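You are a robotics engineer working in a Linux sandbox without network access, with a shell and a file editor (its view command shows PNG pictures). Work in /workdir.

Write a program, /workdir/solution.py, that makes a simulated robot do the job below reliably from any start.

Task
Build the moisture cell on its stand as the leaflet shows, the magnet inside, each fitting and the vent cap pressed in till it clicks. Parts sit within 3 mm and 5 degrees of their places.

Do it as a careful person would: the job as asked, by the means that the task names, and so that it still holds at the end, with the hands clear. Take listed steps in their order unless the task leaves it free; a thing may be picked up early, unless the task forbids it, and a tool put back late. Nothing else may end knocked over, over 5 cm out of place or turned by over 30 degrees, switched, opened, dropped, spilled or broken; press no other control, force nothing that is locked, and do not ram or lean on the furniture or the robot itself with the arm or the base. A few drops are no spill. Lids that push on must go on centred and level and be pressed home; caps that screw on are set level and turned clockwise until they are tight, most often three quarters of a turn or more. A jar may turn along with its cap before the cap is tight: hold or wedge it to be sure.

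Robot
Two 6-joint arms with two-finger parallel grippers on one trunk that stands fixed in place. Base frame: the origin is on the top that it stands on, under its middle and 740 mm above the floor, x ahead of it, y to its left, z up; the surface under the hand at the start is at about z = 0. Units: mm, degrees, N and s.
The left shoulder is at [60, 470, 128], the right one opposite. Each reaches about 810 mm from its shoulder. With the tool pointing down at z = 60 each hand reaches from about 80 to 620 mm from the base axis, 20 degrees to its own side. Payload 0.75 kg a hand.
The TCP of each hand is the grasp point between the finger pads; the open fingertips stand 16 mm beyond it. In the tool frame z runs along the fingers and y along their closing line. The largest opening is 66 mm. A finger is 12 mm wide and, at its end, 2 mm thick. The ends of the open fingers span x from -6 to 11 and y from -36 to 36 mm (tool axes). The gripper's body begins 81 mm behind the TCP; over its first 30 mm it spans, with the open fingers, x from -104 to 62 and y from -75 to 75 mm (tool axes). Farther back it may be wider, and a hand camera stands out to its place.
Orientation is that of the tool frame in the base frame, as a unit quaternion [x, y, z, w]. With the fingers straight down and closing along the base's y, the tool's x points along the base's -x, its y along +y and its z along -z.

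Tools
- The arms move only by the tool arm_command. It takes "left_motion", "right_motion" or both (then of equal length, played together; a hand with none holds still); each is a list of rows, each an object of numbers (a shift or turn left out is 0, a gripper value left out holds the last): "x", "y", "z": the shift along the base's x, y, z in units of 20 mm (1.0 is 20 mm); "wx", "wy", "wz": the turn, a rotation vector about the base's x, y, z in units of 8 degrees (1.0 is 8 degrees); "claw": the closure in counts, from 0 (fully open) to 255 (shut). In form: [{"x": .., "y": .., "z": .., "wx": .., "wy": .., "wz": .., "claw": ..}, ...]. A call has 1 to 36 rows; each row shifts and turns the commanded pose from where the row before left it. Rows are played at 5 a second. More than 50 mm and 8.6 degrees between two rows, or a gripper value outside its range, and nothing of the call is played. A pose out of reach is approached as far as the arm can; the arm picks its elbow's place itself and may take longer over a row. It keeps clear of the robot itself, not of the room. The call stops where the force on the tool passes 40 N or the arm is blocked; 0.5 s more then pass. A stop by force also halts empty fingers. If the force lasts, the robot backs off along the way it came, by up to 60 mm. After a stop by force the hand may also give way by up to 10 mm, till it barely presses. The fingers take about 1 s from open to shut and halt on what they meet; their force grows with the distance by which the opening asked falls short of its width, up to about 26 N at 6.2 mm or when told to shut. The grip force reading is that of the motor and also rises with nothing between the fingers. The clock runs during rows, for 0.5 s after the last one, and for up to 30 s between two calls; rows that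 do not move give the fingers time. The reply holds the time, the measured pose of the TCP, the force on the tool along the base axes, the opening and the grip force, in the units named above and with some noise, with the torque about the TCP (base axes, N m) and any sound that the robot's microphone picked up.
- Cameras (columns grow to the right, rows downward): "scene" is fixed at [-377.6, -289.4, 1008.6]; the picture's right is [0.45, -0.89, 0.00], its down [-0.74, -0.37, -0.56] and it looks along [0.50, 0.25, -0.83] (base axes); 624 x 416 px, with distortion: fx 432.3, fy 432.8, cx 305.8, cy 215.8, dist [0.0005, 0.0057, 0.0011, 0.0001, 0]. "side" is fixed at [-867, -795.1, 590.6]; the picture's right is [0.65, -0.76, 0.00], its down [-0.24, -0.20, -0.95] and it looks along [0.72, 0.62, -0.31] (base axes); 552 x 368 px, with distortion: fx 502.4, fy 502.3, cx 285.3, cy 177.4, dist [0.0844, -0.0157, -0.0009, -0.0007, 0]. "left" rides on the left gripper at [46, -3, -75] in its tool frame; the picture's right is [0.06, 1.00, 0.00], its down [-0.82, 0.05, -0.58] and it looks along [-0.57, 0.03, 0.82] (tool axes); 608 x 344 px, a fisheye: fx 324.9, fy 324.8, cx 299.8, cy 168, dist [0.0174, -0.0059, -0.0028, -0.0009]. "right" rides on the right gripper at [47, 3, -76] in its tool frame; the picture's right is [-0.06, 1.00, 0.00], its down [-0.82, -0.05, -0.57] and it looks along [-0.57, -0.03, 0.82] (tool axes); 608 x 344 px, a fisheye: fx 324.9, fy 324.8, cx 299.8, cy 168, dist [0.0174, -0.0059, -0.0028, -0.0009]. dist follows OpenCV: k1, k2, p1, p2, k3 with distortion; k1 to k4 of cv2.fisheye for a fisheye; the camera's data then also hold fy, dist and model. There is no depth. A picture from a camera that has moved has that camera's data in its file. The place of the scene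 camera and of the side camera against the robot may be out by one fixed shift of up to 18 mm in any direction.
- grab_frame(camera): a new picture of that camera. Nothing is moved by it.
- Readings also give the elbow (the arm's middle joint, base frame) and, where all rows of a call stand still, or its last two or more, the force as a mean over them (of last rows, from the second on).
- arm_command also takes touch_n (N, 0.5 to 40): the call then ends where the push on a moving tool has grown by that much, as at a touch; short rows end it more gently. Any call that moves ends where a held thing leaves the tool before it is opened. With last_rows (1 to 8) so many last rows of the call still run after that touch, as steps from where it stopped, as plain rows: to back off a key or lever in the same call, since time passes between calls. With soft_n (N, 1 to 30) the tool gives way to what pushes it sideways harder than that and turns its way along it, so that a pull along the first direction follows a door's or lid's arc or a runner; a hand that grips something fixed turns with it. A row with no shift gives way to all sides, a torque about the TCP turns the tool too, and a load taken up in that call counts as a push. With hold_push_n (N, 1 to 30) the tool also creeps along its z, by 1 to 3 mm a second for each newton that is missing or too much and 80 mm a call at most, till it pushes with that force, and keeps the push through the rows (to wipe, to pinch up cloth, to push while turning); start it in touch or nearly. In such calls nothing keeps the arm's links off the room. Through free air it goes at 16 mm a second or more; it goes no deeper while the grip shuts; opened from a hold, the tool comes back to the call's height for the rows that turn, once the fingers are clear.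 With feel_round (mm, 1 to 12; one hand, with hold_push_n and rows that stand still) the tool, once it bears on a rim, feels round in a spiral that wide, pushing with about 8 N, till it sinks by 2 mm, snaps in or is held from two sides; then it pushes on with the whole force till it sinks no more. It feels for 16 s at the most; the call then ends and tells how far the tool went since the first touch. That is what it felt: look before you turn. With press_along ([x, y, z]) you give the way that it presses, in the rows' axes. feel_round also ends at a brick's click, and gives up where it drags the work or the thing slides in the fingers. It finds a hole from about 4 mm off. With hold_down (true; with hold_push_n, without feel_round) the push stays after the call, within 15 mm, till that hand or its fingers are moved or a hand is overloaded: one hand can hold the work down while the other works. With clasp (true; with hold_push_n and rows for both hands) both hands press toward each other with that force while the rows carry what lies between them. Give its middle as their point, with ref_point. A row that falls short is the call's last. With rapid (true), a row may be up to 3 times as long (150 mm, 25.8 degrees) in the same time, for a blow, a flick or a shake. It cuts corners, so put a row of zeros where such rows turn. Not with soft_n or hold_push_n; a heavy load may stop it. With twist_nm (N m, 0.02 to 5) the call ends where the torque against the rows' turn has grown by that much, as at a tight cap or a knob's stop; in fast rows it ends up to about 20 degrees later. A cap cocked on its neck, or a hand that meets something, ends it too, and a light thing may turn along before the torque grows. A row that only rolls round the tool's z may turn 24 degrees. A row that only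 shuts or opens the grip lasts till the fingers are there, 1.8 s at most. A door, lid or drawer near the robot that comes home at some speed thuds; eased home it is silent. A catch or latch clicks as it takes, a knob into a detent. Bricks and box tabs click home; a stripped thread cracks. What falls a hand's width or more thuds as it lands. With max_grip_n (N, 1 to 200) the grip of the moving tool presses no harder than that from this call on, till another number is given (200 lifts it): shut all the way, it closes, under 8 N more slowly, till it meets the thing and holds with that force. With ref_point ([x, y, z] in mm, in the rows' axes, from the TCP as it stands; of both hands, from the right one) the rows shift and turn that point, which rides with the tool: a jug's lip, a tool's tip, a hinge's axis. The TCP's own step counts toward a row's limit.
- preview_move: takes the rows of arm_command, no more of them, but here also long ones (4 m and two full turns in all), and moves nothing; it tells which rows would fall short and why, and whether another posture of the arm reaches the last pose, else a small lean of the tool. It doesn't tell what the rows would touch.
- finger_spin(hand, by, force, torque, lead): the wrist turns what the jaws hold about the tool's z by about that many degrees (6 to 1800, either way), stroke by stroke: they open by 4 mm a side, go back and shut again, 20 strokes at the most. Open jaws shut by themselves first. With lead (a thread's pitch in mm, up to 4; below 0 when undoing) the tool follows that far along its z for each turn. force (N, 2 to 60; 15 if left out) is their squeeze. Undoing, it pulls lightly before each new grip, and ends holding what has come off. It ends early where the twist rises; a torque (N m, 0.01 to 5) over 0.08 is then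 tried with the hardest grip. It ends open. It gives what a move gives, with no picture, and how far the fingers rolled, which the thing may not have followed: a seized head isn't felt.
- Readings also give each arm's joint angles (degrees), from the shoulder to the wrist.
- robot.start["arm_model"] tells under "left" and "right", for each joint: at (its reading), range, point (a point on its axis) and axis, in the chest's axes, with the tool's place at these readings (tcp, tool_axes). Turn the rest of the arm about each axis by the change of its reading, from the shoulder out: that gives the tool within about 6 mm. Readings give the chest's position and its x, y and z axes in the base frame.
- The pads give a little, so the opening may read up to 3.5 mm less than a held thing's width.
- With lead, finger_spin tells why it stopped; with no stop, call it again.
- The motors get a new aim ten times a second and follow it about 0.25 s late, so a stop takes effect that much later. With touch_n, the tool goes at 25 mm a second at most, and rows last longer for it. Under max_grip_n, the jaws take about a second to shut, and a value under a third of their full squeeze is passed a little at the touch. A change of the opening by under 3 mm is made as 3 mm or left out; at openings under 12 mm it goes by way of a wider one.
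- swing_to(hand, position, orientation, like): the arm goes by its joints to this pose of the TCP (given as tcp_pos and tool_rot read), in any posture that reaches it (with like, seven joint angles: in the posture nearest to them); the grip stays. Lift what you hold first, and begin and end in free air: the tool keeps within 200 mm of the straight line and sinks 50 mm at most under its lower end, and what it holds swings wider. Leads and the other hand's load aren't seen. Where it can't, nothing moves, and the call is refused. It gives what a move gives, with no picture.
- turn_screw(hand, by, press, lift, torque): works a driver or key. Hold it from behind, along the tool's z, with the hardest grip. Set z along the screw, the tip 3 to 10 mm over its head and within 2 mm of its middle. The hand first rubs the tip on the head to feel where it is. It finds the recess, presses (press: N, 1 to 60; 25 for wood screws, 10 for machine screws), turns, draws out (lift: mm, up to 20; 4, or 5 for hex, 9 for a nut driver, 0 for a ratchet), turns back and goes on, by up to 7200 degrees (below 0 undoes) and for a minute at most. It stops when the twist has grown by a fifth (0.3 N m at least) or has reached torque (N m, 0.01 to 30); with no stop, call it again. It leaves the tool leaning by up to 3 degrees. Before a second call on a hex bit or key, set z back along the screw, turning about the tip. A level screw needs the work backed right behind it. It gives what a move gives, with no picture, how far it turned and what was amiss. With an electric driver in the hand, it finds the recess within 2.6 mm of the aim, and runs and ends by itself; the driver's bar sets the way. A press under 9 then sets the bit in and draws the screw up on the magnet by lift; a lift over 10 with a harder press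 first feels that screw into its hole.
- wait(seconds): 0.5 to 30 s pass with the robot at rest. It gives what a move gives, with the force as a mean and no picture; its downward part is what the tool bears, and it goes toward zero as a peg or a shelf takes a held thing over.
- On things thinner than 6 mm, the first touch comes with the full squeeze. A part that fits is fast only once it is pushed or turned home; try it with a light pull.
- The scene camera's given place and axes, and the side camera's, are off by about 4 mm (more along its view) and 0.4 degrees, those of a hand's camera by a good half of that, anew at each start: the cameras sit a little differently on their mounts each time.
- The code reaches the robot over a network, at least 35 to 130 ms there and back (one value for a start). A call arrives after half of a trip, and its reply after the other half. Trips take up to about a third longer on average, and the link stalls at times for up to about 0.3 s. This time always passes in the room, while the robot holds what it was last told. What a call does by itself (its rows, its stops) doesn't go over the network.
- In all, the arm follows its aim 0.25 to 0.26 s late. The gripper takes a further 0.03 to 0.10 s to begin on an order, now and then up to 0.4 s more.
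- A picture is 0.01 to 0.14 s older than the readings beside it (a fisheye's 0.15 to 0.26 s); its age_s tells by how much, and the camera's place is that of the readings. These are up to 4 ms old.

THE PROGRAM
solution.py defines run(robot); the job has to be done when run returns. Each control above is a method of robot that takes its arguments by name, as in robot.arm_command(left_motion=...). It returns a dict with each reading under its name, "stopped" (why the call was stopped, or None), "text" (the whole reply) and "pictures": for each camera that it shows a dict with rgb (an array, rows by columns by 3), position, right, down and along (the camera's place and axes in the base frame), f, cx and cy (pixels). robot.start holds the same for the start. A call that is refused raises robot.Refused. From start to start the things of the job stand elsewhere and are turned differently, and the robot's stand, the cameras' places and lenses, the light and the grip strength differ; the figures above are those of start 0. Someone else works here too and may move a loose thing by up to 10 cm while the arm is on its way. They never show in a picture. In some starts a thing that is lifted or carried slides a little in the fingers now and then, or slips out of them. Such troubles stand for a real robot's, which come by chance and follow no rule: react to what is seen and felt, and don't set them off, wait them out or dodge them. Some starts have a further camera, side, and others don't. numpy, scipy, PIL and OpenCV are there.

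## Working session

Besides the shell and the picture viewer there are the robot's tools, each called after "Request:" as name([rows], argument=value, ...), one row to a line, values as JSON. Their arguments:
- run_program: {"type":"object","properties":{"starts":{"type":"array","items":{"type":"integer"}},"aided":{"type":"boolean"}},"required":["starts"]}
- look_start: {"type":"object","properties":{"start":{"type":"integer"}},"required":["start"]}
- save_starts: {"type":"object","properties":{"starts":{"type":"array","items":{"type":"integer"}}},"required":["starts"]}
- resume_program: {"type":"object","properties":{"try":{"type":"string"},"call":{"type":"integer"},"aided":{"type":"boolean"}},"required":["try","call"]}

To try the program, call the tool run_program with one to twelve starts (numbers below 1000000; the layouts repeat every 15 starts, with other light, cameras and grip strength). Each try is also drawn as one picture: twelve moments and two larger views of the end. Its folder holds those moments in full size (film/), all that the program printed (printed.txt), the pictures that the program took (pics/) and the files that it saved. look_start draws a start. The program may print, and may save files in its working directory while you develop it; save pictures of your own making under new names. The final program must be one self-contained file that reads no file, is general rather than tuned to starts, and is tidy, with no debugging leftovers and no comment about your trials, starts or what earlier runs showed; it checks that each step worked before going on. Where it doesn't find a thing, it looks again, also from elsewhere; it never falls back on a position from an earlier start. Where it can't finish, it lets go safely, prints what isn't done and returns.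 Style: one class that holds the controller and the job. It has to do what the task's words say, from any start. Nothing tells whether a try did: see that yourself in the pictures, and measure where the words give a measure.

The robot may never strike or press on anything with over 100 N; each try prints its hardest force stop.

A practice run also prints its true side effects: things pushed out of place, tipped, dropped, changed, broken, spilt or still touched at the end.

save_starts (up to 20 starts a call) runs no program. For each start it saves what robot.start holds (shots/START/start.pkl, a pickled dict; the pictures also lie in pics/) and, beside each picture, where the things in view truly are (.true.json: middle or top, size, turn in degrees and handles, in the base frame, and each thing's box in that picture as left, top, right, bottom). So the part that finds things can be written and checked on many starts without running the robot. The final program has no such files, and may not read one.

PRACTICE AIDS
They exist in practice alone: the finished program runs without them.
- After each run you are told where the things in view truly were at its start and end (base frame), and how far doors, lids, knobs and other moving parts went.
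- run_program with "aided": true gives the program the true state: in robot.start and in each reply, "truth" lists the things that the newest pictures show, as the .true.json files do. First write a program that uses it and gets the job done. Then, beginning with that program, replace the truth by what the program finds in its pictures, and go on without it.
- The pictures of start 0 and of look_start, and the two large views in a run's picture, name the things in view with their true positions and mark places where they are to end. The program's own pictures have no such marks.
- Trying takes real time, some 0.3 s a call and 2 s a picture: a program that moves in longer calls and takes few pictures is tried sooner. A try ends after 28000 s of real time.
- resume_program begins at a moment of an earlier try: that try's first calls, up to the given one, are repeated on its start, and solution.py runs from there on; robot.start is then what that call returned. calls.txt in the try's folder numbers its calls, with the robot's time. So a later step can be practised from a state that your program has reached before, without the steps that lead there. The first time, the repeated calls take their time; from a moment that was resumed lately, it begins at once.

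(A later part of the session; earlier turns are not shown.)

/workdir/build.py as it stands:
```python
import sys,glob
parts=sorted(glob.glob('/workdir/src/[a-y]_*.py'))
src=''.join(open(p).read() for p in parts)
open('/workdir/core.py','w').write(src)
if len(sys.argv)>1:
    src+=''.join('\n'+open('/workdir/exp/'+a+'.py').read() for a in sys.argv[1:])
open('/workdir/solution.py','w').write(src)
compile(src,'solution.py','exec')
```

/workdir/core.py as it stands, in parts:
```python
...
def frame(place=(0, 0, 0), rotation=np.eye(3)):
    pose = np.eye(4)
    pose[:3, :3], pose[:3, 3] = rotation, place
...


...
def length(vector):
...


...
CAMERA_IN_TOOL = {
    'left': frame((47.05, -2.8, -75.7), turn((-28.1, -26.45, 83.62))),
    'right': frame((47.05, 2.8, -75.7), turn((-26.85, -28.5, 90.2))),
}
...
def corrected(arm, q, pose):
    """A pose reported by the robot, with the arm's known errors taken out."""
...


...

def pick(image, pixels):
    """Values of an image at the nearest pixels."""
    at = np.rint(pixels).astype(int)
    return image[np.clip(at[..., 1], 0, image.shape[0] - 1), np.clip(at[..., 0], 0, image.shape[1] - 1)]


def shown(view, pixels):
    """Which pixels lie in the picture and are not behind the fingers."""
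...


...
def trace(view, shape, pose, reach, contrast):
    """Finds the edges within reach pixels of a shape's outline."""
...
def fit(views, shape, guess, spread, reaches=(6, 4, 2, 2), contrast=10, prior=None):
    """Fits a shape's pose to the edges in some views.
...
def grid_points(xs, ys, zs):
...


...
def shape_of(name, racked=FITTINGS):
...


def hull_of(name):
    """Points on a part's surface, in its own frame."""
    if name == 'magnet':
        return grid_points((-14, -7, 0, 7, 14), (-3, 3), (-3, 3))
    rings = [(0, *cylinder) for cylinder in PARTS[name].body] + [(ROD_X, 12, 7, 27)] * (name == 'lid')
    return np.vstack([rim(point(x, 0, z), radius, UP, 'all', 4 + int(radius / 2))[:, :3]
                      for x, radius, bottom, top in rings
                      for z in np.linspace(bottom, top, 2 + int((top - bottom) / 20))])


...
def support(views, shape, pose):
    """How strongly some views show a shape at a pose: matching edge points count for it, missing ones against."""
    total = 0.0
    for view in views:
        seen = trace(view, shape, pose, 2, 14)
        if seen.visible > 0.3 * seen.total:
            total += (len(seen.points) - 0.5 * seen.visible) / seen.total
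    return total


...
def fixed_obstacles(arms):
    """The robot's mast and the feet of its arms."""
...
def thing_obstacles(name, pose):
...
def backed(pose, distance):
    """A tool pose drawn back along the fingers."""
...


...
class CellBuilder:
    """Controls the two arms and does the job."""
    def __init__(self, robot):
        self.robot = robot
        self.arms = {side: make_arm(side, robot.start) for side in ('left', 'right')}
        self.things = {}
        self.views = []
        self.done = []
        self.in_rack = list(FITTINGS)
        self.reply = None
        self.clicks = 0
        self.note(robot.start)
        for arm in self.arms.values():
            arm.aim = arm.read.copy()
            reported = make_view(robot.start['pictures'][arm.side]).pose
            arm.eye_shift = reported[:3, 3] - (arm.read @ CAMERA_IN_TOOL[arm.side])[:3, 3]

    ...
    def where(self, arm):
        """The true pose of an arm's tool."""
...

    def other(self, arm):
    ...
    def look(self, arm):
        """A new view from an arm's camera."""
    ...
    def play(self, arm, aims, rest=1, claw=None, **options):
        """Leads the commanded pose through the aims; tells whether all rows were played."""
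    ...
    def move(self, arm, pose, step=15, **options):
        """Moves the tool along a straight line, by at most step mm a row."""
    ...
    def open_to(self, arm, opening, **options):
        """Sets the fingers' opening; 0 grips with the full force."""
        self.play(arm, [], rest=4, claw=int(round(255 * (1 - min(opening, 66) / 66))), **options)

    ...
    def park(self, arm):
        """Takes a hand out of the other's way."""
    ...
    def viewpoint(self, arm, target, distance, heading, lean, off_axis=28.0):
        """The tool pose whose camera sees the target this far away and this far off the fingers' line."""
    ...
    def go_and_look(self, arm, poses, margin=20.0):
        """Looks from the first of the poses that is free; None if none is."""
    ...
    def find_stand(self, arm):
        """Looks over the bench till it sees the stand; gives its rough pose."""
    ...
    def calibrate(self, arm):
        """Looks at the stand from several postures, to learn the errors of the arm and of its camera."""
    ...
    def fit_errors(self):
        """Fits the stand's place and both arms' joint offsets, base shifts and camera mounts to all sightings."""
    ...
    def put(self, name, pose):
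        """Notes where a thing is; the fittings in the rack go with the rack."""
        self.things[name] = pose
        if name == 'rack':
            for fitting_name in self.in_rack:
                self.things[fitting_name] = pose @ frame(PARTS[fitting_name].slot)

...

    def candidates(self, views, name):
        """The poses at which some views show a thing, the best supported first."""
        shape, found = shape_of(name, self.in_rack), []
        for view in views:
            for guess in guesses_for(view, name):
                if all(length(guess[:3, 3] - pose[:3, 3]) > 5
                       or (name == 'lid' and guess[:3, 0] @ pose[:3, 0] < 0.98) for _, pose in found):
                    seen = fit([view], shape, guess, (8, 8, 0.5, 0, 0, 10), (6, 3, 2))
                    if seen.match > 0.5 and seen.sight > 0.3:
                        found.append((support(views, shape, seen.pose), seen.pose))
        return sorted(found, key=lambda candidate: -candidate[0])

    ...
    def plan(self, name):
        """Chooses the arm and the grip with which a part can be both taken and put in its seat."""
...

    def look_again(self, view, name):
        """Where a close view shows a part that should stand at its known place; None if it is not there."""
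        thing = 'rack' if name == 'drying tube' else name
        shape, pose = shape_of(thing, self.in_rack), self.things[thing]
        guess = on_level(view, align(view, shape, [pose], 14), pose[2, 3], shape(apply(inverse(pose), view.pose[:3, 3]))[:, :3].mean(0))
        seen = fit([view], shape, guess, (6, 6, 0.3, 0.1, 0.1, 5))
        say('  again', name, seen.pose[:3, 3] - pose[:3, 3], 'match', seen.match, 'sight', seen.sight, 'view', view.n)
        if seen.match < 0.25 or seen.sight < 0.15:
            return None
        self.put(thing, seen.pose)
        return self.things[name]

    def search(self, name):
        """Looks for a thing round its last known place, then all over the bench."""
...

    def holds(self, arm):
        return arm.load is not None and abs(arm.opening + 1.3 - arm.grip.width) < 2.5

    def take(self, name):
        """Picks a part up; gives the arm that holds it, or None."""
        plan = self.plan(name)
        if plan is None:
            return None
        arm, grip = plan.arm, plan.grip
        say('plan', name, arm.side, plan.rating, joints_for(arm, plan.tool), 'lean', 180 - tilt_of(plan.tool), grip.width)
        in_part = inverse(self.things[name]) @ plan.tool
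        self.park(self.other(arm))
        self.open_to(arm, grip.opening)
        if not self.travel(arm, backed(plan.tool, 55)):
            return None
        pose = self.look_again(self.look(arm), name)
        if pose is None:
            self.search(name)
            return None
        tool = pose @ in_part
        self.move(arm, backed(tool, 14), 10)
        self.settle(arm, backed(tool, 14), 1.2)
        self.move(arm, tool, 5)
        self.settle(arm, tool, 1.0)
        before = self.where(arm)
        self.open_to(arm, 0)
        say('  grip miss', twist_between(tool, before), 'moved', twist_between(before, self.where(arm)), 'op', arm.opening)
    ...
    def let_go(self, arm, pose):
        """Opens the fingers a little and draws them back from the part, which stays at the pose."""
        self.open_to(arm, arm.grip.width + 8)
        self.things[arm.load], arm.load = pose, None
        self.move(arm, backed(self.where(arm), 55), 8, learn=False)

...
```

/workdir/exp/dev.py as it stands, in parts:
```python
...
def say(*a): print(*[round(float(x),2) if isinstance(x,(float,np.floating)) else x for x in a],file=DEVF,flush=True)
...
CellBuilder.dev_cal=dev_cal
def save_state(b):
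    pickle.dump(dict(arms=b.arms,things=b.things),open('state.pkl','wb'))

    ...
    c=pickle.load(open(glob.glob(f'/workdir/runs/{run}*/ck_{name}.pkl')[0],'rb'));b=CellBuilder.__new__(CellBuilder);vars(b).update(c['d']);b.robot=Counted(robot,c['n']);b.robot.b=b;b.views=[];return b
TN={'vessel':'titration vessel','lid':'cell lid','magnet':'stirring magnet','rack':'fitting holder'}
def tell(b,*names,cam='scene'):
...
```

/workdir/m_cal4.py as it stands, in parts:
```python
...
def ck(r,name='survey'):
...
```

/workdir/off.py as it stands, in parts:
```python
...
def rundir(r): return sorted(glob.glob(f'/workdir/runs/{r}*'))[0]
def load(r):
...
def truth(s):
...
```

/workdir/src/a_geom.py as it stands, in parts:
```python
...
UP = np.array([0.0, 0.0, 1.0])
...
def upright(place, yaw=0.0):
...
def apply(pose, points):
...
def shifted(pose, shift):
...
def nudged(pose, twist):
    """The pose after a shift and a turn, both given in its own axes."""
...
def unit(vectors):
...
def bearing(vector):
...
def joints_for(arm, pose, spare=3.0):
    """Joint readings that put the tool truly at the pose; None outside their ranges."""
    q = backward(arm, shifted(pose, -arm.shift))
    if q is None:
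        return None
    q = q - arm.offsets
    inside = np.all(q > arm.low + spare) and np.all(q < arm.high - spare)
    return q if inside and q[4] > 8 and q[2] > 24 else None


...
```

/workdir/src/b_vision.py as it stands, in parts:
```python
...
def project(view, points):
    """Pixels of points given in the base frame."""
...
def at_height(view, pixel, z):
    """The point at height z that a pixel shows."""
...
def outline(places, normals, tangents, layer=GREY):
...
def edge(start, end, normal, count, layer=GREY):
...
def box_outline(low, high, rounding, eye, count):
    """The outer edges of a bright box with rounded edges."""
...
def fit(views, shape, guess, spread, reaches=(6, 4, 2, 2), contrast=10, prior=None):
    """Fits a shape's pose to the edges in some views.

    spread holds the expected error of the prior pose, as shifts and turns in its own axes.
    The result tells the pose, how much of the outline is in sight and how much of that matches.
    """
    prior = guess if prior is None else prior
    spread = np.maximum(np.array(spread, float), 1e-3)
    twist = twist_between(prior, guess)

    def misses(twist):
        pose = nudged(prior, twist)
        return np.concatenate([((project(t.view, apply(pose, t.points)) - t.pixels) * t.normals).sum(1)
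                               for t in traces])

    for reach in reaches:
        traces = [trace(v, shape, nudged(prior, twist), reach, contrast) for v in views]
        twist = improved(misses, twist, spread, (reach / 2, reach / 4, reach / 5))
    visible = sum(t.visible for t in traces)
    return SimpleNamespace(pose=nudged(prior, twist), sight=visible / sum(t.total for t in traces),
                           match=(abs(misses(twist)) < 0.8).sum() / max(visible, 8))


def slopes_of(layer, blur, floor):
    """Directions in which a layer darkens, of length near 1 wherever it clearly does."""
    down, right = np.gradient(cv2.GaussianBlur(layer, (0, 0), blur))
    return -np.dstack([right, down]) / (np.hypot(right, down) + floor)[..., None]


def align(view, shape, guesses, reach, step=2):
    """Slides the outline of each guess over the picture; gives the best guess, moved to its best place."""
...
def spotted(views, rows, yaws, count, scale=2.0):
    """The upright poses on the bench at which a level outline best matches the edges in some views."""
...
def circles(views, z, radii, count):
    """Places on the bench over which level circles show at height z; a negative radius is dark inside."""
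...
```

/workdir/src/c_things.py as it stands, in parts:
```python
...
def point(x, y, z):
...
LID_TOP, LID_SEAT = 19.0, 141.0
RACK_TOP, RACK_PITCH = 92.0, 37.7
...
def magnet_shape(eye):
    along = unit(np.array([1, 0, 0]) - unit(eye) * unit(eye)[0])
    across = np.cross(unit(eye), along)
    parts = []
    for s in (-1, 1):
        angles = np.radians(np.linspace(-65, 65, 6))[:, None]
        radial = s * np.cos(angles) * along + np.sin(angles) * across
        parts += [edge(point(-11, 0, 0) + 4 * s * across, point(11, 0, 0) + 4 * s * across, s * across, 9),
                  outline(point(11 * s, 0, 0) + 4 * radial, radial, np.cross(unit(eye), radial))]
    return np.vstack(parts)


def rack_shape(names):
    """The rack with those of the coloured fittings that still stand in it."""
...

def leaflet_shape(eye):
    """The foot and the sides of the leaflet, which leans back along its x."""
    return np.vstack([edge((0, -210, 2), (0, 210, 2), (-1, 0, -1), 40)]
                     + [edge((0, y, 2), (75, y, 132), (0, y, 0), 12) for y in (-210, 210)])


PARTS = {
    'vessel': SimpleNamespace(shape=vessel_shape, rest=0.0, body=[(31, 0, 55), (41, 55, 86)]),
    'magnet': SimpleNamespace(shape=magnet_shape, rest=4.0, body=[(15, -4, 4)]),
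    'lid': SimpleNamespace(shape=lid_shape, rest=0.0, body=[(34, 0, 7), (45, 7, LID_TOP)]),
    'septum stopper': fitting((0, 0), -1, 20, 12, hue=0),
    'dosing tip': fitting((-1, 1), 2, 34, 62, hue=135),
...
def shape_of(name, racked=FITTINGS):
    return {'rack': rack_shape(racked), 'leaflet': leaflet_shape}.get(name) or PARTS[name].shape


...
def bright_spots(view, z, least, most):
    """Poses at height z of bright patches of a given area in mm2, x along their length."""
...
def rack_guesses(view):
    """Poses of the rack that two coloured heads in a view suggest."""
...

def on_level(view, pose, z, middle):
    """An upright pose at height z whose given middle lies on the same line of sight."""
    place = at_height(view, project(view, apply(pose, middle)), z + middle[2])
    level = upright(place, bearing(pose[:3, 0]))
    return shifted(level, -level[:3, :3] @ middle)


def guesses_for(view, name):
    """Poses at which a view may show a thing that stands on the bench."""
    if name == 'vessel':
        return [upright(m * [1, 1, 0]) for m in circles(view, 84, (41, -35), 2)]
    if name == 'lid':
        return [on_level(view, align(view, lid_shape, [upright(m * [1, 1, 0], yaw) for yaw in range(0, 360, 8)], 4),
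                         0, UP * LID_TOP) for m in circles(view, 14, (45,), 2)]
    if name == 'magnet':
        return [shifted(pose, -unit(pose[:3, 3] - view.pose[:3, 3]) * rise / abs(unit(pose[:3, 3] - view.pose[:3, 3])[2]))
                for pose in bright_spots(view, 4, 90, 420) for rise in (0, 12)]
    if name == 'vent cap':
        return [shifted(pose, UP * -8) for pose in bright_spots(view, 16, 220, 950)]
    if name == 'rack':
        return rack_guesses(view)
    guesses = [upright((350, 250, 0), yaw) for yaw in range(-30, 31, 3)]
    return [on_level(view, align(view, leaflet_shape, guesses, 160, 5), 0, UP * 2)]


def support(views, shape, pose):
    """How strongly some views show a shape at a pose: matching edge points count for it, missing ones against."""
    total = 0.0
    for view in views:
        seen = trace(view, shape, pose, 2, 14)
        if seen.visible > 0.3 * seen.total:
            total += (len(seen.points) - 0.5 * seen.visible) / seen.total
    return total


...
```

View /workdir/v/m.png

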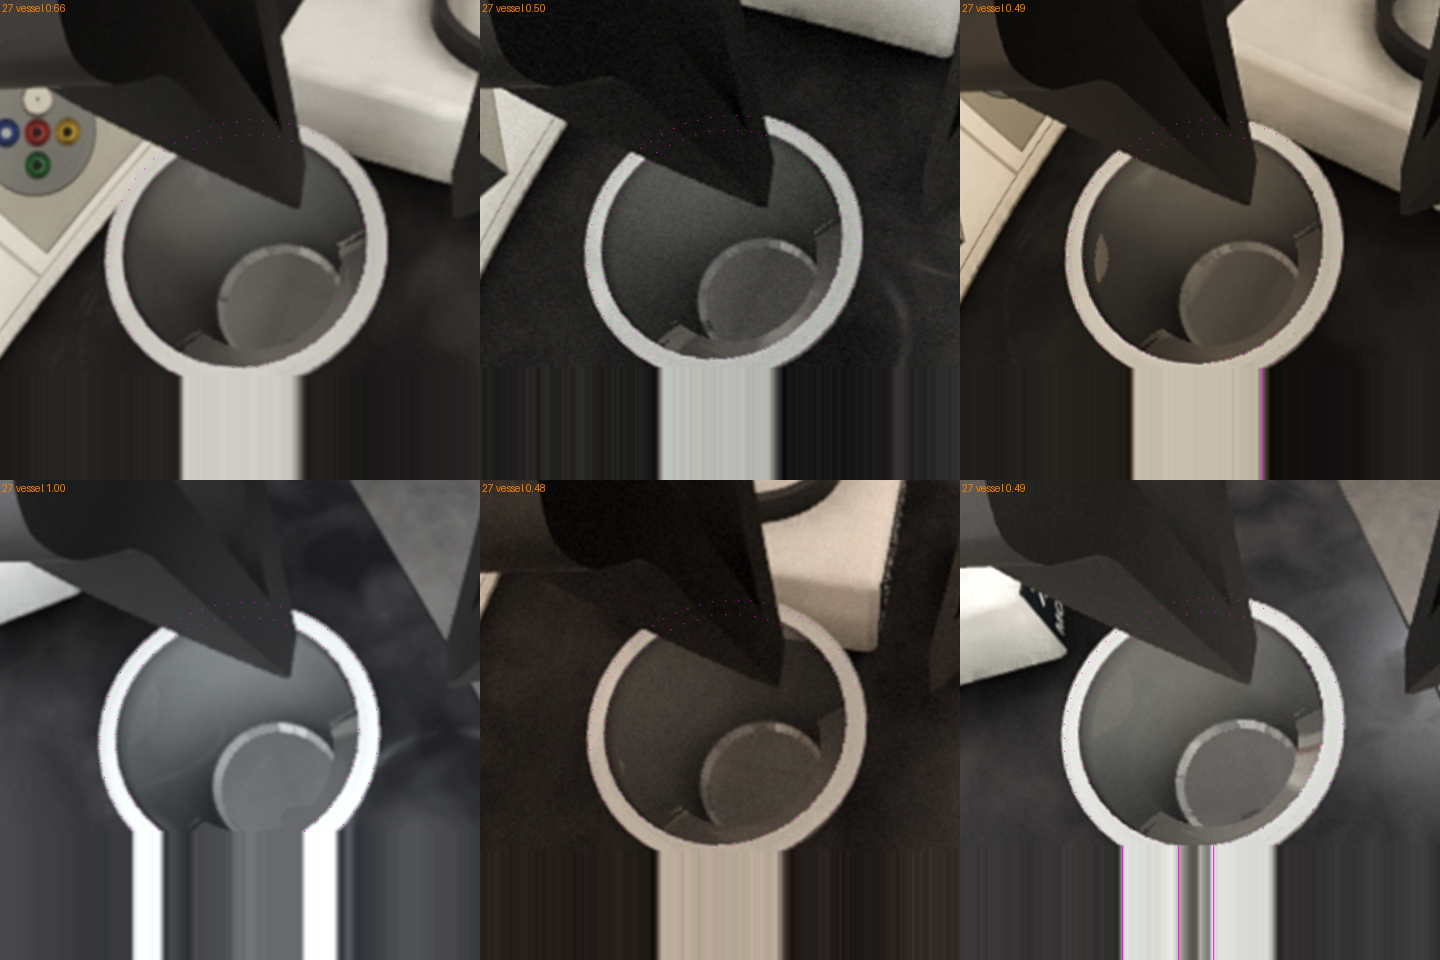

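```bash
cd /workdir && cat > ed.py <<'E'
def sub(path,a,b,cnt=1):
    path='/workdir/'+path;s=open(path).read();assert a in s,(path,a);open(path,'w').write(s.replace(a,b,cnt))
def between(path,a,b,new):
    "replaces from marker a up to (not including) marker b"
    path='/workdir/'+path;s=open(path).read();i=s.index(a);j=s.index(b,i+1) if b else len(s);open(path,'w').write(s[:i]+new+s[j:])
E
python3 - <<'E'
from ed import *
sub('src/a_geom.py','q[4] > 8 and q[2] > 24','q[4] > 5 + spare and q[2] > 20 + spare')
between('src/b_vision.py','    visible = sum(t.visible','def slopes_of','''    pose, visible = nudged(prior, twist), sum(t.visible for t in traces)
    slack = np.concatenate([0.6 + 0.4 * t.view.focal[0] / np.linalg.norm(apply(pose, t.points) - t.view.pose[:3, 3], axis=1)
                            for t in traces])
    return SimpleNamespace(pose=pose, sight=visible / sum(t.total for t in traces),
                           match=(abs(misses(twist)) < slack).sum() / max(visible, 8))


''')
sub('src/c_things.py','''        parts += [edge(point(-11, 0, 0) + 4 * s * across, point(11, 0, 0) + 4 * s * across, s * across, 9),
                  outline(point(11 * s, 0, 0) + 4 * radial, radial, np.cross(unit(eye), radial))]''','''        end, side = point(11.2, 0, 0), 4.3 * s * across
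        parts += [edge(side - end, side + end, side / 4.3, 9),
                  outline(s * end + 4.3 * radial, radial, np.cross(unit(eye), radial))]''')
between('src/c_things.py','def guesses_for','def support','''def guesses_for(view, name):
    """Poses at which a view may show a thing that stands on the bench."""
    if name == 'vessel':
        return [upright(place) for place in circles([view], 85, (42, -36.5), 2)]
    if name == 'lid':
        return [on_level(view, align(view, lid_shape, [upright(place, yaw) for yaw in range(0, 360, 8)], 4), 0)
                for place in circles([view], 14, (45,), 2)]
    if name == 'magnet':
        return [on_level(view, pose, z, 0) for pose in bright_spots(view, 4, 90, 450) for z in (4, 16)]
    if name == 'vent cap':
        return [shifted(pose, UP * -8) for pose in bright_spots(view, 16, 220, 950)]
    top = box_outline((-105, -35, RACK_TOP - 0.01), (105, 35, RACK_TOP), 0, UP * 1e4, 60)
    return rack_guesses(view) or [pose @ upright((0, 0, 0), yaw) for yaw in (0, 180)
                                  for pose in spotted([view], top, range(0, 180, 4), 2, 3.0)]


def find_leaflet(views):
    """The leaflet's pose, from its foot and the sides of its base; None if the views do not show it."""
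    rows = np.vstack([edge((0, -250, 2), (0, 250, 2), (-1, 0, 0), 160)]
                     + [edge((0, y, 2), (120, y, 2), (0, np.sign(y), 0), 40) for y in (-210, 210)])
    found = spotted(views, rows, np.arange(-40, 40, 1.5), 1, 3.0)
    return found[0] if found else None


''')
between('src/c_things.py','def on_level','def guesses_for','''def on_level(view, pose, z, middle=LID_TOP):
    """An upright pose at height z whose point at the height middle lies on the same line of sight."""
    place = at_height(view, project(view, apply(pose, UP * middle)), z + middle)
    return upright(place - UP * middle, bearing(pose[:3, 0]))


''')
between('src/c_things.py','def leaflet_shape','PARTS = {','')
sub('src/c_things.py',"""    return {'rack': rack_shape(racked), 'leaflet': leaflet_shape}.get(name) or PARTS[name].shape""","""    return rack_shape(racked) if name == 'rack' else PARTS[name].shape""")
E
python3 build.py dev full; python3 - <<'E'
from off import *
import time
for s in range(2,10):
    V=[v for v in load(f'021_start{s}') if v.tag=='cal'][1:]
    t=time.time();P=find_leaflet(V);tr=truth(s)['leaflet']
    print(s,None if P is None else (apply(P,(95,0,0))[:2]-tr['centre'][:2],round(bearing(P[:3,0])-tr['yaw']-90,1)),tr['size'],round(time.time()-t,1))
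E
```

```text
2 (array([-4.6,  1.8]), -0.5) [420.0, 193.0, 265.0] 0.8
3 (array([ -9.4, -12.4]), -1.0) [420.0, 193.0, 265.0] 0.8
4 (array([ 5.9, -2.7]), -1.0) [420.0, 193.0, 265.0] 0.8
5 (array([-0.0, -0.7]), 1.0) [420.0, 193.0, 265.0] 0.7
6 (array([-5.9, -4.9]), -0.5) [420.0, 193.0, 265.0] 0.8
7 (array([-1.7, -3.6]), -1.0) [420.0, 193.0, 265.0] 0.8
8 (array([-1.2, -0.2]), 0.5) [420.0, 193.0, 265.0] 0.9
9 (array([ 1.4, -9.2]), -2.5) [420.0, 193.0, 265.0] 0.7
```

```bash
cd /workdir && cat > src/f_find.py <<'E'

    # ------------------------------------------------------------ finding things

    def put(self, name, pose):
        """Notes where a thing is; the fittings in the rack go with the rack."""
        self.things[name] = pose
        if name == 'rack':
            for racked in self.in_rack:
                self.things[racked] = pose @ frame(PARTS[racked].slot)

    def in_sight(self, eye, target, name):
        """Whether no other thing stands between an eye and a target on a thing."""
        line = np.linspace(target + unit(eye - target) * 15, eye, 30)
        others = [other for other in ('stand', 'rack', 'leaflet') if other in self.things and other != name]
        screens = fixed_obstacles(self.arms.values())[:2] + [
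            obstacle for other in others for obstacle in thing_obstacles(other, self.things[other])]
        return min(screen(line).min() for screen in screens) > 4

    def look_down(self, target, distances=(360, 400, 440), name=None, unlike=None):
        """A view of a place from above, by the nearer arm if it can; from another side than the view unlike."""
        def poses(arm):
            for lean in (-8, 8, -22, 22):
                for swing in (0, 30, -30, 60, -60, 100, -100):
                    for distance in distances:
                        pose = self.viewpoint(arm, target, distance, bearing(target - arm.shoulder) + swing, lean, 21)
                        eye = apply(pose, CAMERA_IN_TOOL[arm.side][:3, 3])
                        new = unlike is None or unit(eye - target) @ unit(unlike.pose[:3, 3] - target) < 0.94
                        if new and (name is None or self.in_sight(eye, target, name)):
                            yield pose

        for arm in sorted(self.arms.values(), key=lambda arm: length(arm.shoulder - target)):
            if arm.load is None and arm.sightings:
                self.park(self.other(arm))
                self.open_to(arm, 66)
                view = self.go_and_look(arm, poses(arm))
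                if view is not None:
                    return view
        return None

    def candidates(self, views, name):
        """The poses at which some views show a thing, the best supported first."""
        shape, found = shape_of(name, self.in_rack), []
        taken = [obstacle for other, pose in self.things.items() if other in ('stand', 'leaflet', 'rack', 'lid')
                 and other != name for obstacle in thing_obstacles(other, pose)]
        for view in views:
            for guess in guesses_for(view, name):
                if not any(alike(guess, pose, name) for _, pose in found):
                    seen = fit([view], shape, guess, (8, 8, 0.5, 0, 0, 10), (6, 3, 2))
                    middle = middle_of(name, seen.pose)
                    if seen.match > 0.4 and seen.sight > 0.3 and all(o(middle[None])[0] > 3 for o in taken):
                        witnesses = [v for v in views if self.in_sight(v.pose[:3, 3], middle, name)]
                        found.append((support(witnesses, shape, seen.pose), seen.pose))
        say('  candidates', name, [(round(float(s), 1), p[:3, 3].round().tolist()) for s, p in sorted(found, key=lambda c: -c[0])[:4]])
        return [pose for score, pose in sorted(found, key=lambda candidate: -candidate[0]) if score > 0]

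    def sight_of(self, view, name, guess, reach):
        """The pose at which a view shows a thing near a guess, or None."""
        shape, height = shape_of(name, self.in_rack), middle_of(name, frame())[2]
        start = on_level(view, align(view, shape, [guess], reach), guess[2, 3], height)
        seen = fit([view], shape, start, (6, 6, 1.5, 0, 0, 6))
        say('  sight', name, seen.pose[:3, 3] - guess[:3, 3], 'match', seen.match, 'sight', seen.sight, 'view', view.n)
        return seen.pose if seen.match > 0.5 and seen.sight > 0.2 else None

    def confirm(self, name, guess):
        """Looks at a thing's supposed place from two sides; gives the pose on which both views agree, or None."""
        views, places = [], []
        for _ in range(2):
            target = middle_of(name, guess)
            view = self.look_down(target, range(300 if name == 'rack' else 220, 400, 30), name, *views)
            guess = view and self.sight_of(view, name, guess, 30)
            if guess is None:
                return None
            views.append(view)
            places.append(middle_of(name, guess))
        start = shifted(guess, crossing([view.pose[:3, 3] for view in views], places) - places[1])
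        seen = fit(views, shape_of(name, self.in_rack), start, (4, 4, 4, 0, 0, 4), (4, 3, 2))
        say('  confirm', name, seen.pose[:3, 3], round(bearing(seen.pose[:3, 0])), seen.match)
        return seen.pose if seen.match > 0.5 and -5 < seen.pose[2, 3] < 35 else None

    def suspects(self, name):
        """Poses at which a thing may stand: where it was, then from looks round there and over the whole bench."""
        last = self.things[name][:3, 3] * [1, 1, 0] if name in self.things else point(150, 0, 0)
        if name in self.things:
            yield self.things[name]
        yield from self.hints.pop(name, ())
        near = [last + point(x, y, 0) for x, y in ((0, 0), (0, 80), (0, -80), (80, 0), (-80, 0))]
        far = grid_points((20, 150, 280, 410), range(-400, 481, 160), (0,))
        for place in near + sorted(far, key=lambda place: length(place - last)):
            view = self.look_down(place)
            if view is not None:
                yield from self.candidates([view], name)[:2]

    def find(self, name):
        """Makes sure of a loose thing's place; tells whether it was found."""
        tried = []
        for guess in self.suspects(name):
            if sum(alike(guess, pose, name) for pose in tried) < 2:
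                tried.append(guess)
                pose = self.confirm(name, guess)
                if pose is not None:
                    self.put(name, pose)
                    return True
        return False

    def survey(self):
        """Calibrates both arms and notes roughly where the things on the bench are."""
        left, right = self.arms['left'], self.arms['right']
        self.things['stand'] = self.find_stand(left)
        for arm, places in ((left, ((100, 150), (260, 200), (230, 400), (40, 300))),
                            (right, ((60, -130), (280, -80), (280, -300), (60, -290)))):
            self.park(self.other(arm))
            self.calibrate(arm)
            self.views += filter(None, [self.look_down(point(x, y, 0)) for x, y in places])
        for view in self.views:
            view.pose = nudged(corrected(view.arm, view.joints, view.reported), view.arm.mount)
        leaflet = find_leaflet(self.views)
        say('leaflet', leaflet)
        if leaflet is not None:
            self.things['leaflet'] = leaflet
        for name in ('rack', 'vessel', 'lid', 'magnet', 'vent cap'):
            found = self.candidates(self.views, name)
            if found:
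                self.put(name, found[0])
                self.hints[name] = [pose for pose in found if not alike(pose, found[0], name)][:3]
E
python3 - <<'E'
from ed import *
sub('src/f_find.py',"say('leaflet', leaflet)","say('leaflet', leaflet is not None and leaflet[:2, 3])")
sub('src/d_control.py',"        self.views = []\n","        self.hints = {}\n        self.views = []\n")
sub('src/d_control.py','''        self.play(arm, [], rest=4, claw=''','''        if opening == 0 or abs(opening - arm.opening) > 2:
            self.play(arm, [], rest=4, claw=''')
sub('src/c_things.py','def hull_of','''def middle_of(name, pose):
    """The place on a thing at which to look."""
    return apply(pose, UP * {'rack': RACK_TOP, 'vessel': 85, 'lid': LID_TOP, 'vent cap': 7}.get(name, 0))


def alike(pose, other, name):
    """Whether two poses of a thing are much the same."""
    turned = name in ('lid', 'rack') and pose[:3, 0] @ other[:3, 0] < 0.98
    return length(pose[:3, 3] - other[:3, 3]) < 6 and not turned


def hull_of''')
sub('src/b_vision.py','def pick(','''def crossing(eyes, places):
    """The point nearest to the lines of sight from some eyes through some places."""
    across = [np.eye(3) - np.outer(way, way) for way in unit(np.subtract(places, eyes))]
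    return np.linalg.solve(sum(across), sum(a @ eye for a, eye in zip(across, eyes)))


def pick(''')
between('src/g_handle.py','    def look_again','    def holds','''    def look_again(self, view, name):
        """Where a close view shows a part that should stand at its known place; None if it is not there."""
        thing = 'rack' if name == 'drying tube' else name
        pose = self.sight_of(view, thing, self.things[thing], 14)
        if pose is None:
            return None
        self.put(thing, pose)
        return self.things[name]

''')
sub('src/g_handle.py','''        plan = self.plan(name)
        if plan is None:''','''        plan = self.find('rack' if name in self.in_rack else name) and self.plan(name)
        if not plan:''')
sub('src/g_handle.py','''            self.search(name)
''','')
sub('src/c_things.py',"""'vent cap': 7}.get(name, 0))""","""'vent cap': 7}.get(name, 0))""")
sub('src/h_place.py','''        self.move(arm, backed(self.where(arm), 55), 8, learn=False)''','''        any(self.move(arm, backed(self.where(arm), distance), 8, learn=False) for distance in (55, 40, 25))''')
sub('exp/dev.py',"def save_state","_put=CellBuilder.put\ndef save_state")
E
python3 build.py dev full; sed -n '/def take/,$p' src/g_handle.py | head -20; python3 - <<'E'
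from m_cal4 import *
import core,time
core.say=print
for s in (2,3,5,7,8):
    b=ck(f'021_start{s}');V=[v for v in load(f'021_start{s}') if v.tag=='cal'][1:]
    for v in V: a=b.arms[v.side];v.pose=nudged(corrected(a,v.joints,v.reported),a.mount)
    b.things={'stand':b.things['stand'],'leaflet':find_leaflet(V)};t=time.time();tr=truth(s)
    print(s,[tr[n]['centre'] for n in ('fitting holder','titration vessel','cell lid','stirring magnet','vent cap')])
    for name in ('rack', 'vessel', 'lid', 'magnet', 'vent cap'):
        f=b.candidates(V,name)
        if f: b.put(name,f[0])
    print(time.time()-t)
E
```

```text
    def take(self, name):
        """Picks a part up; gives the arm that holds it, or None."""
        plan = self.find('rack' if name in self.in_rack else name) and self.plan(name)
        if not plan:
            return None
        arm, grip = plan.arm, plan.grip
        say('plan', name, arm.side, plan.rating, joints_for(arm, plan.tool), 'lean', 180 - tilt_of(plan.tool), grip.width)
        in_part = inverse(self.things[name]) @ plan.tool
        self.park(self.other(arm))
        self.open_to(arm, grip.opening)
        if not self.travel(arm, backed(plan.tool, 55)):
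            return None
        pose = self.look_again(self.look(arm), name)
        if pose is None:
            return None
        tool = pose @ in_part
        self.move(arm, backed(tool, 14), 10)
        self.settle(arm, backed(tool, 14), 1.2)
        self.move(arm, tool, 5)
        self.settle(arm, tool, 1.0)
2 [[186.0, -314.0, 46.0], [127.0, 130.0, 43.0], [121.0, 284.0, 14.0], [18.0, -260.0, 16.0], [92.0, -145.0, 12.0]]
  candidates rack [(0.9, [182.0, -315.0, 0.0]), (-0.8, [181.0, -320.0, -0.0]), (-0.9, [181.0, -321.0, -0.0]), (-1.2, [182.0, -321.0, -0.0])]
  candidates vessel [(4.4, [122.0, 131.0, 0.0]), (0.0, [38.0, 12.0, 0.0]), (0.0, [14.0, -24.0, 0.0]), (0.0, [39.0, -13.0, 0.0])]
  candidates lid [(0.1, [97.0, 288.0, -0.0]), (-0.2, [99.0, 287.0, -0.0]), (-0.4, [97.0, 289.0, -0.0])]
  candidates magnet [(2.5, [10.0, -262.0, 16.0]), (0.0, [-58.0, 4.0, 16.0]), (0.0, [-36.0, 6.0, 4.0]), (0.0, [-31.0, 17.0, 16.0])]
  candidates vent cap [(6.8, [87.0, -145.0, 8.0]), (6.7, [86.0, -144.0, 8.0]), (6.6, [86.0, -144.0, 8.0]), (6.5, [86.0, -144.0, 8.0])]
27.26175618171692
3 [[184.0, -285.0, 46.0], [215.0, 139.0, 43.0], [88.0, 263.0, 14.0], [141.0, -131.0, 4.0], [255.0, -379.0, 12.0]]
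  candidates rack [(-0.5, [186.0, -284.0, 0.0]), (-1.0, [184.0, -289.0, 0.0])]
  candidates vessel [(4.5, [212.0, 139.0, 0.0]), (0.0, [43.0, 12.0, 0.0]), (0.0, [12.0, 8.0, -0.0]), (0.0, [20.0, 22.0, 0.0])]
  candidates lid [(2.4, [81.0, 279.0, -0.0])]
  candidates magnet [(6.4, [140.0, -134.0, 4.0]), (0.5, [305.0, 103.0, 16.0]), (0.1, [314.0, 144.0, 16.0]), (0.0, [-52.0, -3.0, 4.0])]
  candidates vent cap [(0.5, [258.0, -378.0, 8.0]), (0.0, [407.0, 237.0, 8.0]), (-0.7, [-80.0, 355.0, 8.0]), (-0.9, [128.0, 489.0, 8.0])]
28.819920301437378
5 [[231.0, -126.0, 46.0], [21.0, 297.0, 43.0], [258.0, 297.0, 14.0], [163.0, -325.0, 4.0], [37.0, -228.0, 12.0]]
  candidates rack [(1.7, [231.0, -130.0, -0.0]), (1.2, [232.0, -130.0, 0.0]), (1.2, [232.0, -130.0, 0.0]), (-0.4, [233.0, -133.0, 0.0])]
  candidates vessel [(1.5, [19.0, 295.0, 0.0]), (0.0, [15.0, 39.0, 0.0]), (0.0, [13.0, 29.0, 0.0]), (0.0, [19.0, -10.0, -0.0])]
  candidates lid [(1.0, [245.0, 282.0, -0.0]), (0.8, [247.0, 282.0, -0.0]), (-1.0, [251.0, 281.0, 0.0])]
  candidates magnet [(0.1, [165.0, -332.0, 4.0]), (0.1, [164.0, -330.0, 16.0]), (0.0, [159.0, -314.0, 16.0]), (0.0, [500.0, 272.0, 16.0])]
  candidates vent cap [(1.5, [38.0, -228.0, 8.0]), (1.4, [38.0, -229.0, 8.0]), (0.7, [34.0, -231.0, 8.0]), (0.6, [36.0, -234.0, 8.0])]
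24.808817386627197
7 [[196.0, -93.0, 46.0], [20.0, 243.0, 43.0], [244.0, 306.0, 14.0], [11.0, -225.0, 4.0], [265.0, -238.0, 12.0]]
  candidates rack [(2.2, [199.0, -92.0, 0.0]), (0.8, [199.0, -95.0, -0.0])]
  candidates vessel [(2.7, [19.0, 244.0, 0.0]), (0.0, [18.0, 39.0, -0.0]), (0.0, [21.0, -8.0, 0.0]), (0.0, [11.0, -7.0, 0.0])]
  candidates lid [(3.5, [228.0, 300.0, -0.0]), (1.3, [230.0, 301.0, 0.0])]
  candidates magnet [(1.5, [13.0, -226.0, 4.0]), (1.2, [16.0, -228.0, 4.0]), (0.0, [426.0, 351.0, 16.0]), (0.0, [10.0, -32.0, 4.0])]
  candidates vent cap [(1.4, [269.0, -237.0, 8.0]), (1.3, [269.0, -237.0, 8.0]), (1.2, [269.0, -238.0, 8.0]), (0.0, [452.0, 385.0, 8.0])]
23.177180767059326
8 [[196.0, -199.0, 46.0], [133.0, 314.0, 43.0], [9.0, 169.0, 14.0], [234.0, -3.0, 4.0], [124.0, -22.0, 12.0]]
  candidates rack [(0.3, [204.0, -201.0, -0.0]), (0.3, [204.0, -201.0, -0.0]), (-2.2, [173.0, -186.0, -0.0])]
  candidates vessel [(3.6, [132.0, 318.0, 0.0]), (0.0, [12.0, 25.0, 0.0]), (0.0, [20.0, 39.0, 0.0]), (0.0, [25.0, -7.0, -0.0])]
  candidates lid [(2.6, [6.0, 185.0, -0.0]), (1.2, [5.0, 185.0, 0.0])]
  candidates magnet [(3.5, [240.0, 0.0, 4.0]), (0.5, [283.0, 203.0, 16.0]), (0.0, [199.0, -480.0, 4.0]), (0.0, [201.0, -447.0, 16.0])]
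  candidates vent cap [(6.9, [129.0, -20.0, 8.0]), (6.7, [128.0, -21.0, 8.0]), (6.5, [129.0, -19.0, 8.0]), (1.5, [132.0, -19.0, 8.0])]
25.371504545211792
```

```bash
cd /workdir && python3 - <<'E'
from ed import *
between('src/f_find.py','    def candidates','    def sight_of','''    def candidates(self, views, name):
        """The poses at which some views show a thing, the best supported first."""
        shape, found = shape_of(name, self.in_rack), []
        taken = [obstacle for other in ('stand', 'leaflet', 'rack', 'lid') if other in self.things and other != name
                 for obstacle in thing_obstacles(other, self.things[other])]
        for view in views:
            for guess in guesses_for(view, name):
                middle = middle_of(name, guess)
                if (any(alike(guess, pose, name) for _, pose in found) or any(o(middle[None])[0] < 3 for o in taken)
                        or not self.in_sight(view.pose[:3, 3], middle, name)):
                    continue
                seen = fit([view], shape, guess, (8, 8, 0.5, 0, 0, 10), (6, 3, 2))
                if seen.match > 0.45 and seen.sight > 0.3:
                    witnesses = [v for v in views if self.in_sight(v.pose[:3, 3], middle, name)
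                                 and shown(v, project(v, middle))] or [view]
                    pose = fit(witnesses, shape, seen.pose, (4, 4, 0.5, 0, 0, 4), (4, 3)).pose
                    found.append((support(witnesses, shape, pose), pose))
        say('  candidates', name, [(round(float(s), 1), p[:3, 3].round().tolist()) for s, p in sorted(found, key=lambda c: -c[0])[:4]])
        return [pose for score, pose in sorted(found, key=lambda candidate: -candidate[0]) if score > 0]

''')
sub('src/c_things.py','seen = trace(view, shape, pose, 2, 14)','seen = trace(view, shape, pose, 2.5, 14)')
sub('src/c_things.py','(len(seen.points) - 0.5 * seen.visible)','(len(seen.points) - 0.4 * seen.visible)')
E
cat > m_cand.py <<'E'
from m_cal4 import *
import core,time
core.say=print
for r in sys.argv[1:]:
    s=int(rundir(r).split('start')[-1]);b=ck(r);b.fit_errors();V=[v for v in load(r) if v.tag=='cal'][1:]
    for v in V: a=b.arms[v.side];v.pose=nudged(corrected(a,v.joints,v.reported),a.mount)
    b.things={'stand':b.things['stand'],'leaflet':find_leaflet(V)};t=time.time();tr=truth(s)
    print(s,[tr[n]['centre'] for n in ('fitting holder','titration vessel','cell lid','stirring magnet','vent cap')])
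    for name in ('rack', 'vessel', 'lid', 'magnet', 'vent cap'):
        f=b.candidates(V,name)
        if f: b.put(name,f[0])
    print(time.time()-t)
E
python3 build.py dev full; python3 m_cand.py 021_start{2,3,5,8,9}
```

```text
2 [[186.0, -314.0, 46.0], [127.0, 130.0, 43.0], [121.0, 284.0, 14.0], [18.0, -260.0, 16.0], [92.0, -145.0, 12.0]]
  candidates rack [(1.6, [181.0, -316.0, 1.0]), (0.0, [180.0, -319.0, -0.0])]
  candidates vessel [(5.3, [122.0, 131.0, 1.0]), (-0.0, [13.0, -46.0, -0.0]), (-1.4, [25.0, -48.0, 0.0]), (-1.7, [37.0, -36.0, -0.0])]
  candidates lid [(1.4, [98.0, 287.0, 1.0]), (0.8, [98.0, 287.0, 1.0]), (0.6, [98.0, 287.0, 1.0])]
  candidates magnet [(4.1, [12.0, -260.0, 17.0]), (1.0, [1.0, -278.0, 4.0]), (0.8, [90.0, -153.0, 17.0]), (0.5, [-0.0, -282.0, 4.0])]
  candidates vent cap [(8.5, [87.0, -145.0, 8.0]), (8.5, [87.0, -145.0, 8.0]), (8.5, [87.0, -145.0, 8.0]), (8.5, [87.0, -145.0, 8.0])]
24.692923307418823
3 [[184.0, -285.0, 46.0], [215.0, 139.0, 43.0], [88.0, 263.0, 14.0], [141.0, -131.0, 4.0], [255.0, -379.0, 12.0]]
  candidates rack [(1.4, [185.0, -286.0, 0.0]), (1.0, [184.0, -286.0, 0.0])]
  candidates vessel [(4.7, [212.0, 140.0, 1.0]), (-0.8, [15.0, -49.0, -0.0]), (-1.5, [38.0, -35.0, 0.0]), (-1.5, [27.0, -45.0, -0.0])]
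  candidates lid [(3.3, [82.0, 279.0, 0.0])]
  candidates magnet [(8.4, [140.0, -133.0, 5.0]), (2.2, [306.0, 104.0, 14.0]), (2.2, [314.0, 144.0, 15.0]), (1.4, [140.0, -126.0, 14.0])]
  candidates vent cap [(1.3, [258.0, -378.0, 9.0]), (-3.2, [154.0, 248.0, 8.0]), (-3.3, [346.0, -237.0, 8.0])]
26.876147747039795
5 [[231.0, -126.0, 46.0], [21.0, 297.0, 43.0], [258.0, 297.0, 14.0], [163.0, -325.0, 4.0], [37.0, -228.0, 12.0]]
  candidates rack [(2.8, [231.0, -129.0, 1.0]), (2.7, [231.0, -129.0, 1.0]), (2.7, [231.0, -129.0, 1.0]), (2.5, [231.0, -129.0, 1.0])]
  candidates vessel [(2.6, [20.0, 295.0, 1.0]), (-1.5, [29.0, -45.0, -0.0])]
  candidates lid [(3.1, [246.0, 283.0, 0.0]), (2.1, [246.0, 283.0, 0.0])]
  candidates magnet [(1.2, [167.0, -329.0, 5.0]), (0.4, [41.0, -239.0, 16.0]), (0.3, [164.0, -330.0, 16.0]), (0.2, [159.0, -314.0, 16.0])]
  candidates vent cap [(2.9, [37.0, -231.0, 7.0]), (2.3, [37.0, -231.0, 7.0]), (2.0, [294.0, 338.0, 9.0]), (1.9, [294.0, 338.0, 9.0])]
24.27563190460205
8 [[196.0, -199.0, 46.0], [133.0, 314.0, 43.0], [9.0, 169.0, 14.0], [234.0, -3.0, 4.0], [124.0, -22.0, 12.0]]
  candidates rack [(1.3, [198.0, -198.0, 1.0]), (1.3, [198.0, -199.0, 1.0]), (-1.4, [166.0, -188.0, -0.0])]
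  candidates vessel [(4.9, [133.0, 317.0, 1.0]), (-1.7, [30.0, -46.0, 0.0])]
  candidates lid [(3.0, [4.0, 186.0, 0.0]), (2.0, [4.0, 186.0, 0.0])]
  candidates magnet [(5.0, [236.0, -1.0, 5.0]), (3.9, [234.0, -2.0, 13.0]), (3.2, [284.0, 202.0, 14.0]), (2.7, [230.0, 3.0, 14.0])]
  candidates vent cap [(7.8, [125.0, -21.0, 8.0]), (7.5, [125.0, -21.0, 8.0]), (7.2, [125.0, -21.0, 8.0]), (-0.4, [-85.0, 526.0, 8.0])]
23.685643434524536
9 [[281.0, -196.0, 46.0], [187.0, 239.0, 43.0], [8.0, 252.0, 14.0], [190.0, -88.0, 4.0], [1.0, -168.0, 12.0]]
  candidates rack [(1.8, [280.0, -200.0, 1.0]), (1.8, [280.0, -200.0, 1.0]), (1.7, [280.0, -199.0, 1.0]), (1.7, [280.0, -199.0, 1.0])]
  candidates vessel [(6.3, [184.0, 237.0, 1.0]), (-1.6, [25.0, -47.0, -0.0])]
  candidates lid [(2.4, [2.0, 267.0, -0.0]), (1.8, [2.0, 267.0, -0.0])]
  candidates magnet [(6.4, [188.0, -92.0, 5.0]), (3.4, [325.0, 205.0, 15.0]), (2.7, [330.0, 174.0, 15.0]), (2.3, [186.0, -90.0, 13.0])]
  candidates vent cap [(4.6, [-1.0, -171.0, 8.0]), (4.6, [-1.0, -171.0, 8.0]), (4.6, [-1.0, -171.0, 8.0]), (4.6, [-1.0, -171.0, 8.0])]
24.58683681488037
```

```bash
cd /workdir && python3 - <<'E'
from ed import *
sub('src/f_find.py','''                if (any(alike(guess, pose, name) for _, pose in found) or any(o(middle[None])[0] < 3 for o in taken)
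                        or not self.in_sight(view.pose[:3, 3], middle, name)):''','''                if any(alike(guess, p, name) for _, p in found) or not self.in_sight(view.pose[:3, 3], middle, name):''')
sub('src/f_find.py','''                    found.append((support(witnesses, shape, pose), pose))''','''                    free = all(obstacle(middle_of(name, pose)[None])[0] > 9 for obstacle in taken)
                    found.append((free * support(witnesses, shape, pose), pose))''')
E
python3 build.py dev full
```

```text
(no output)
```

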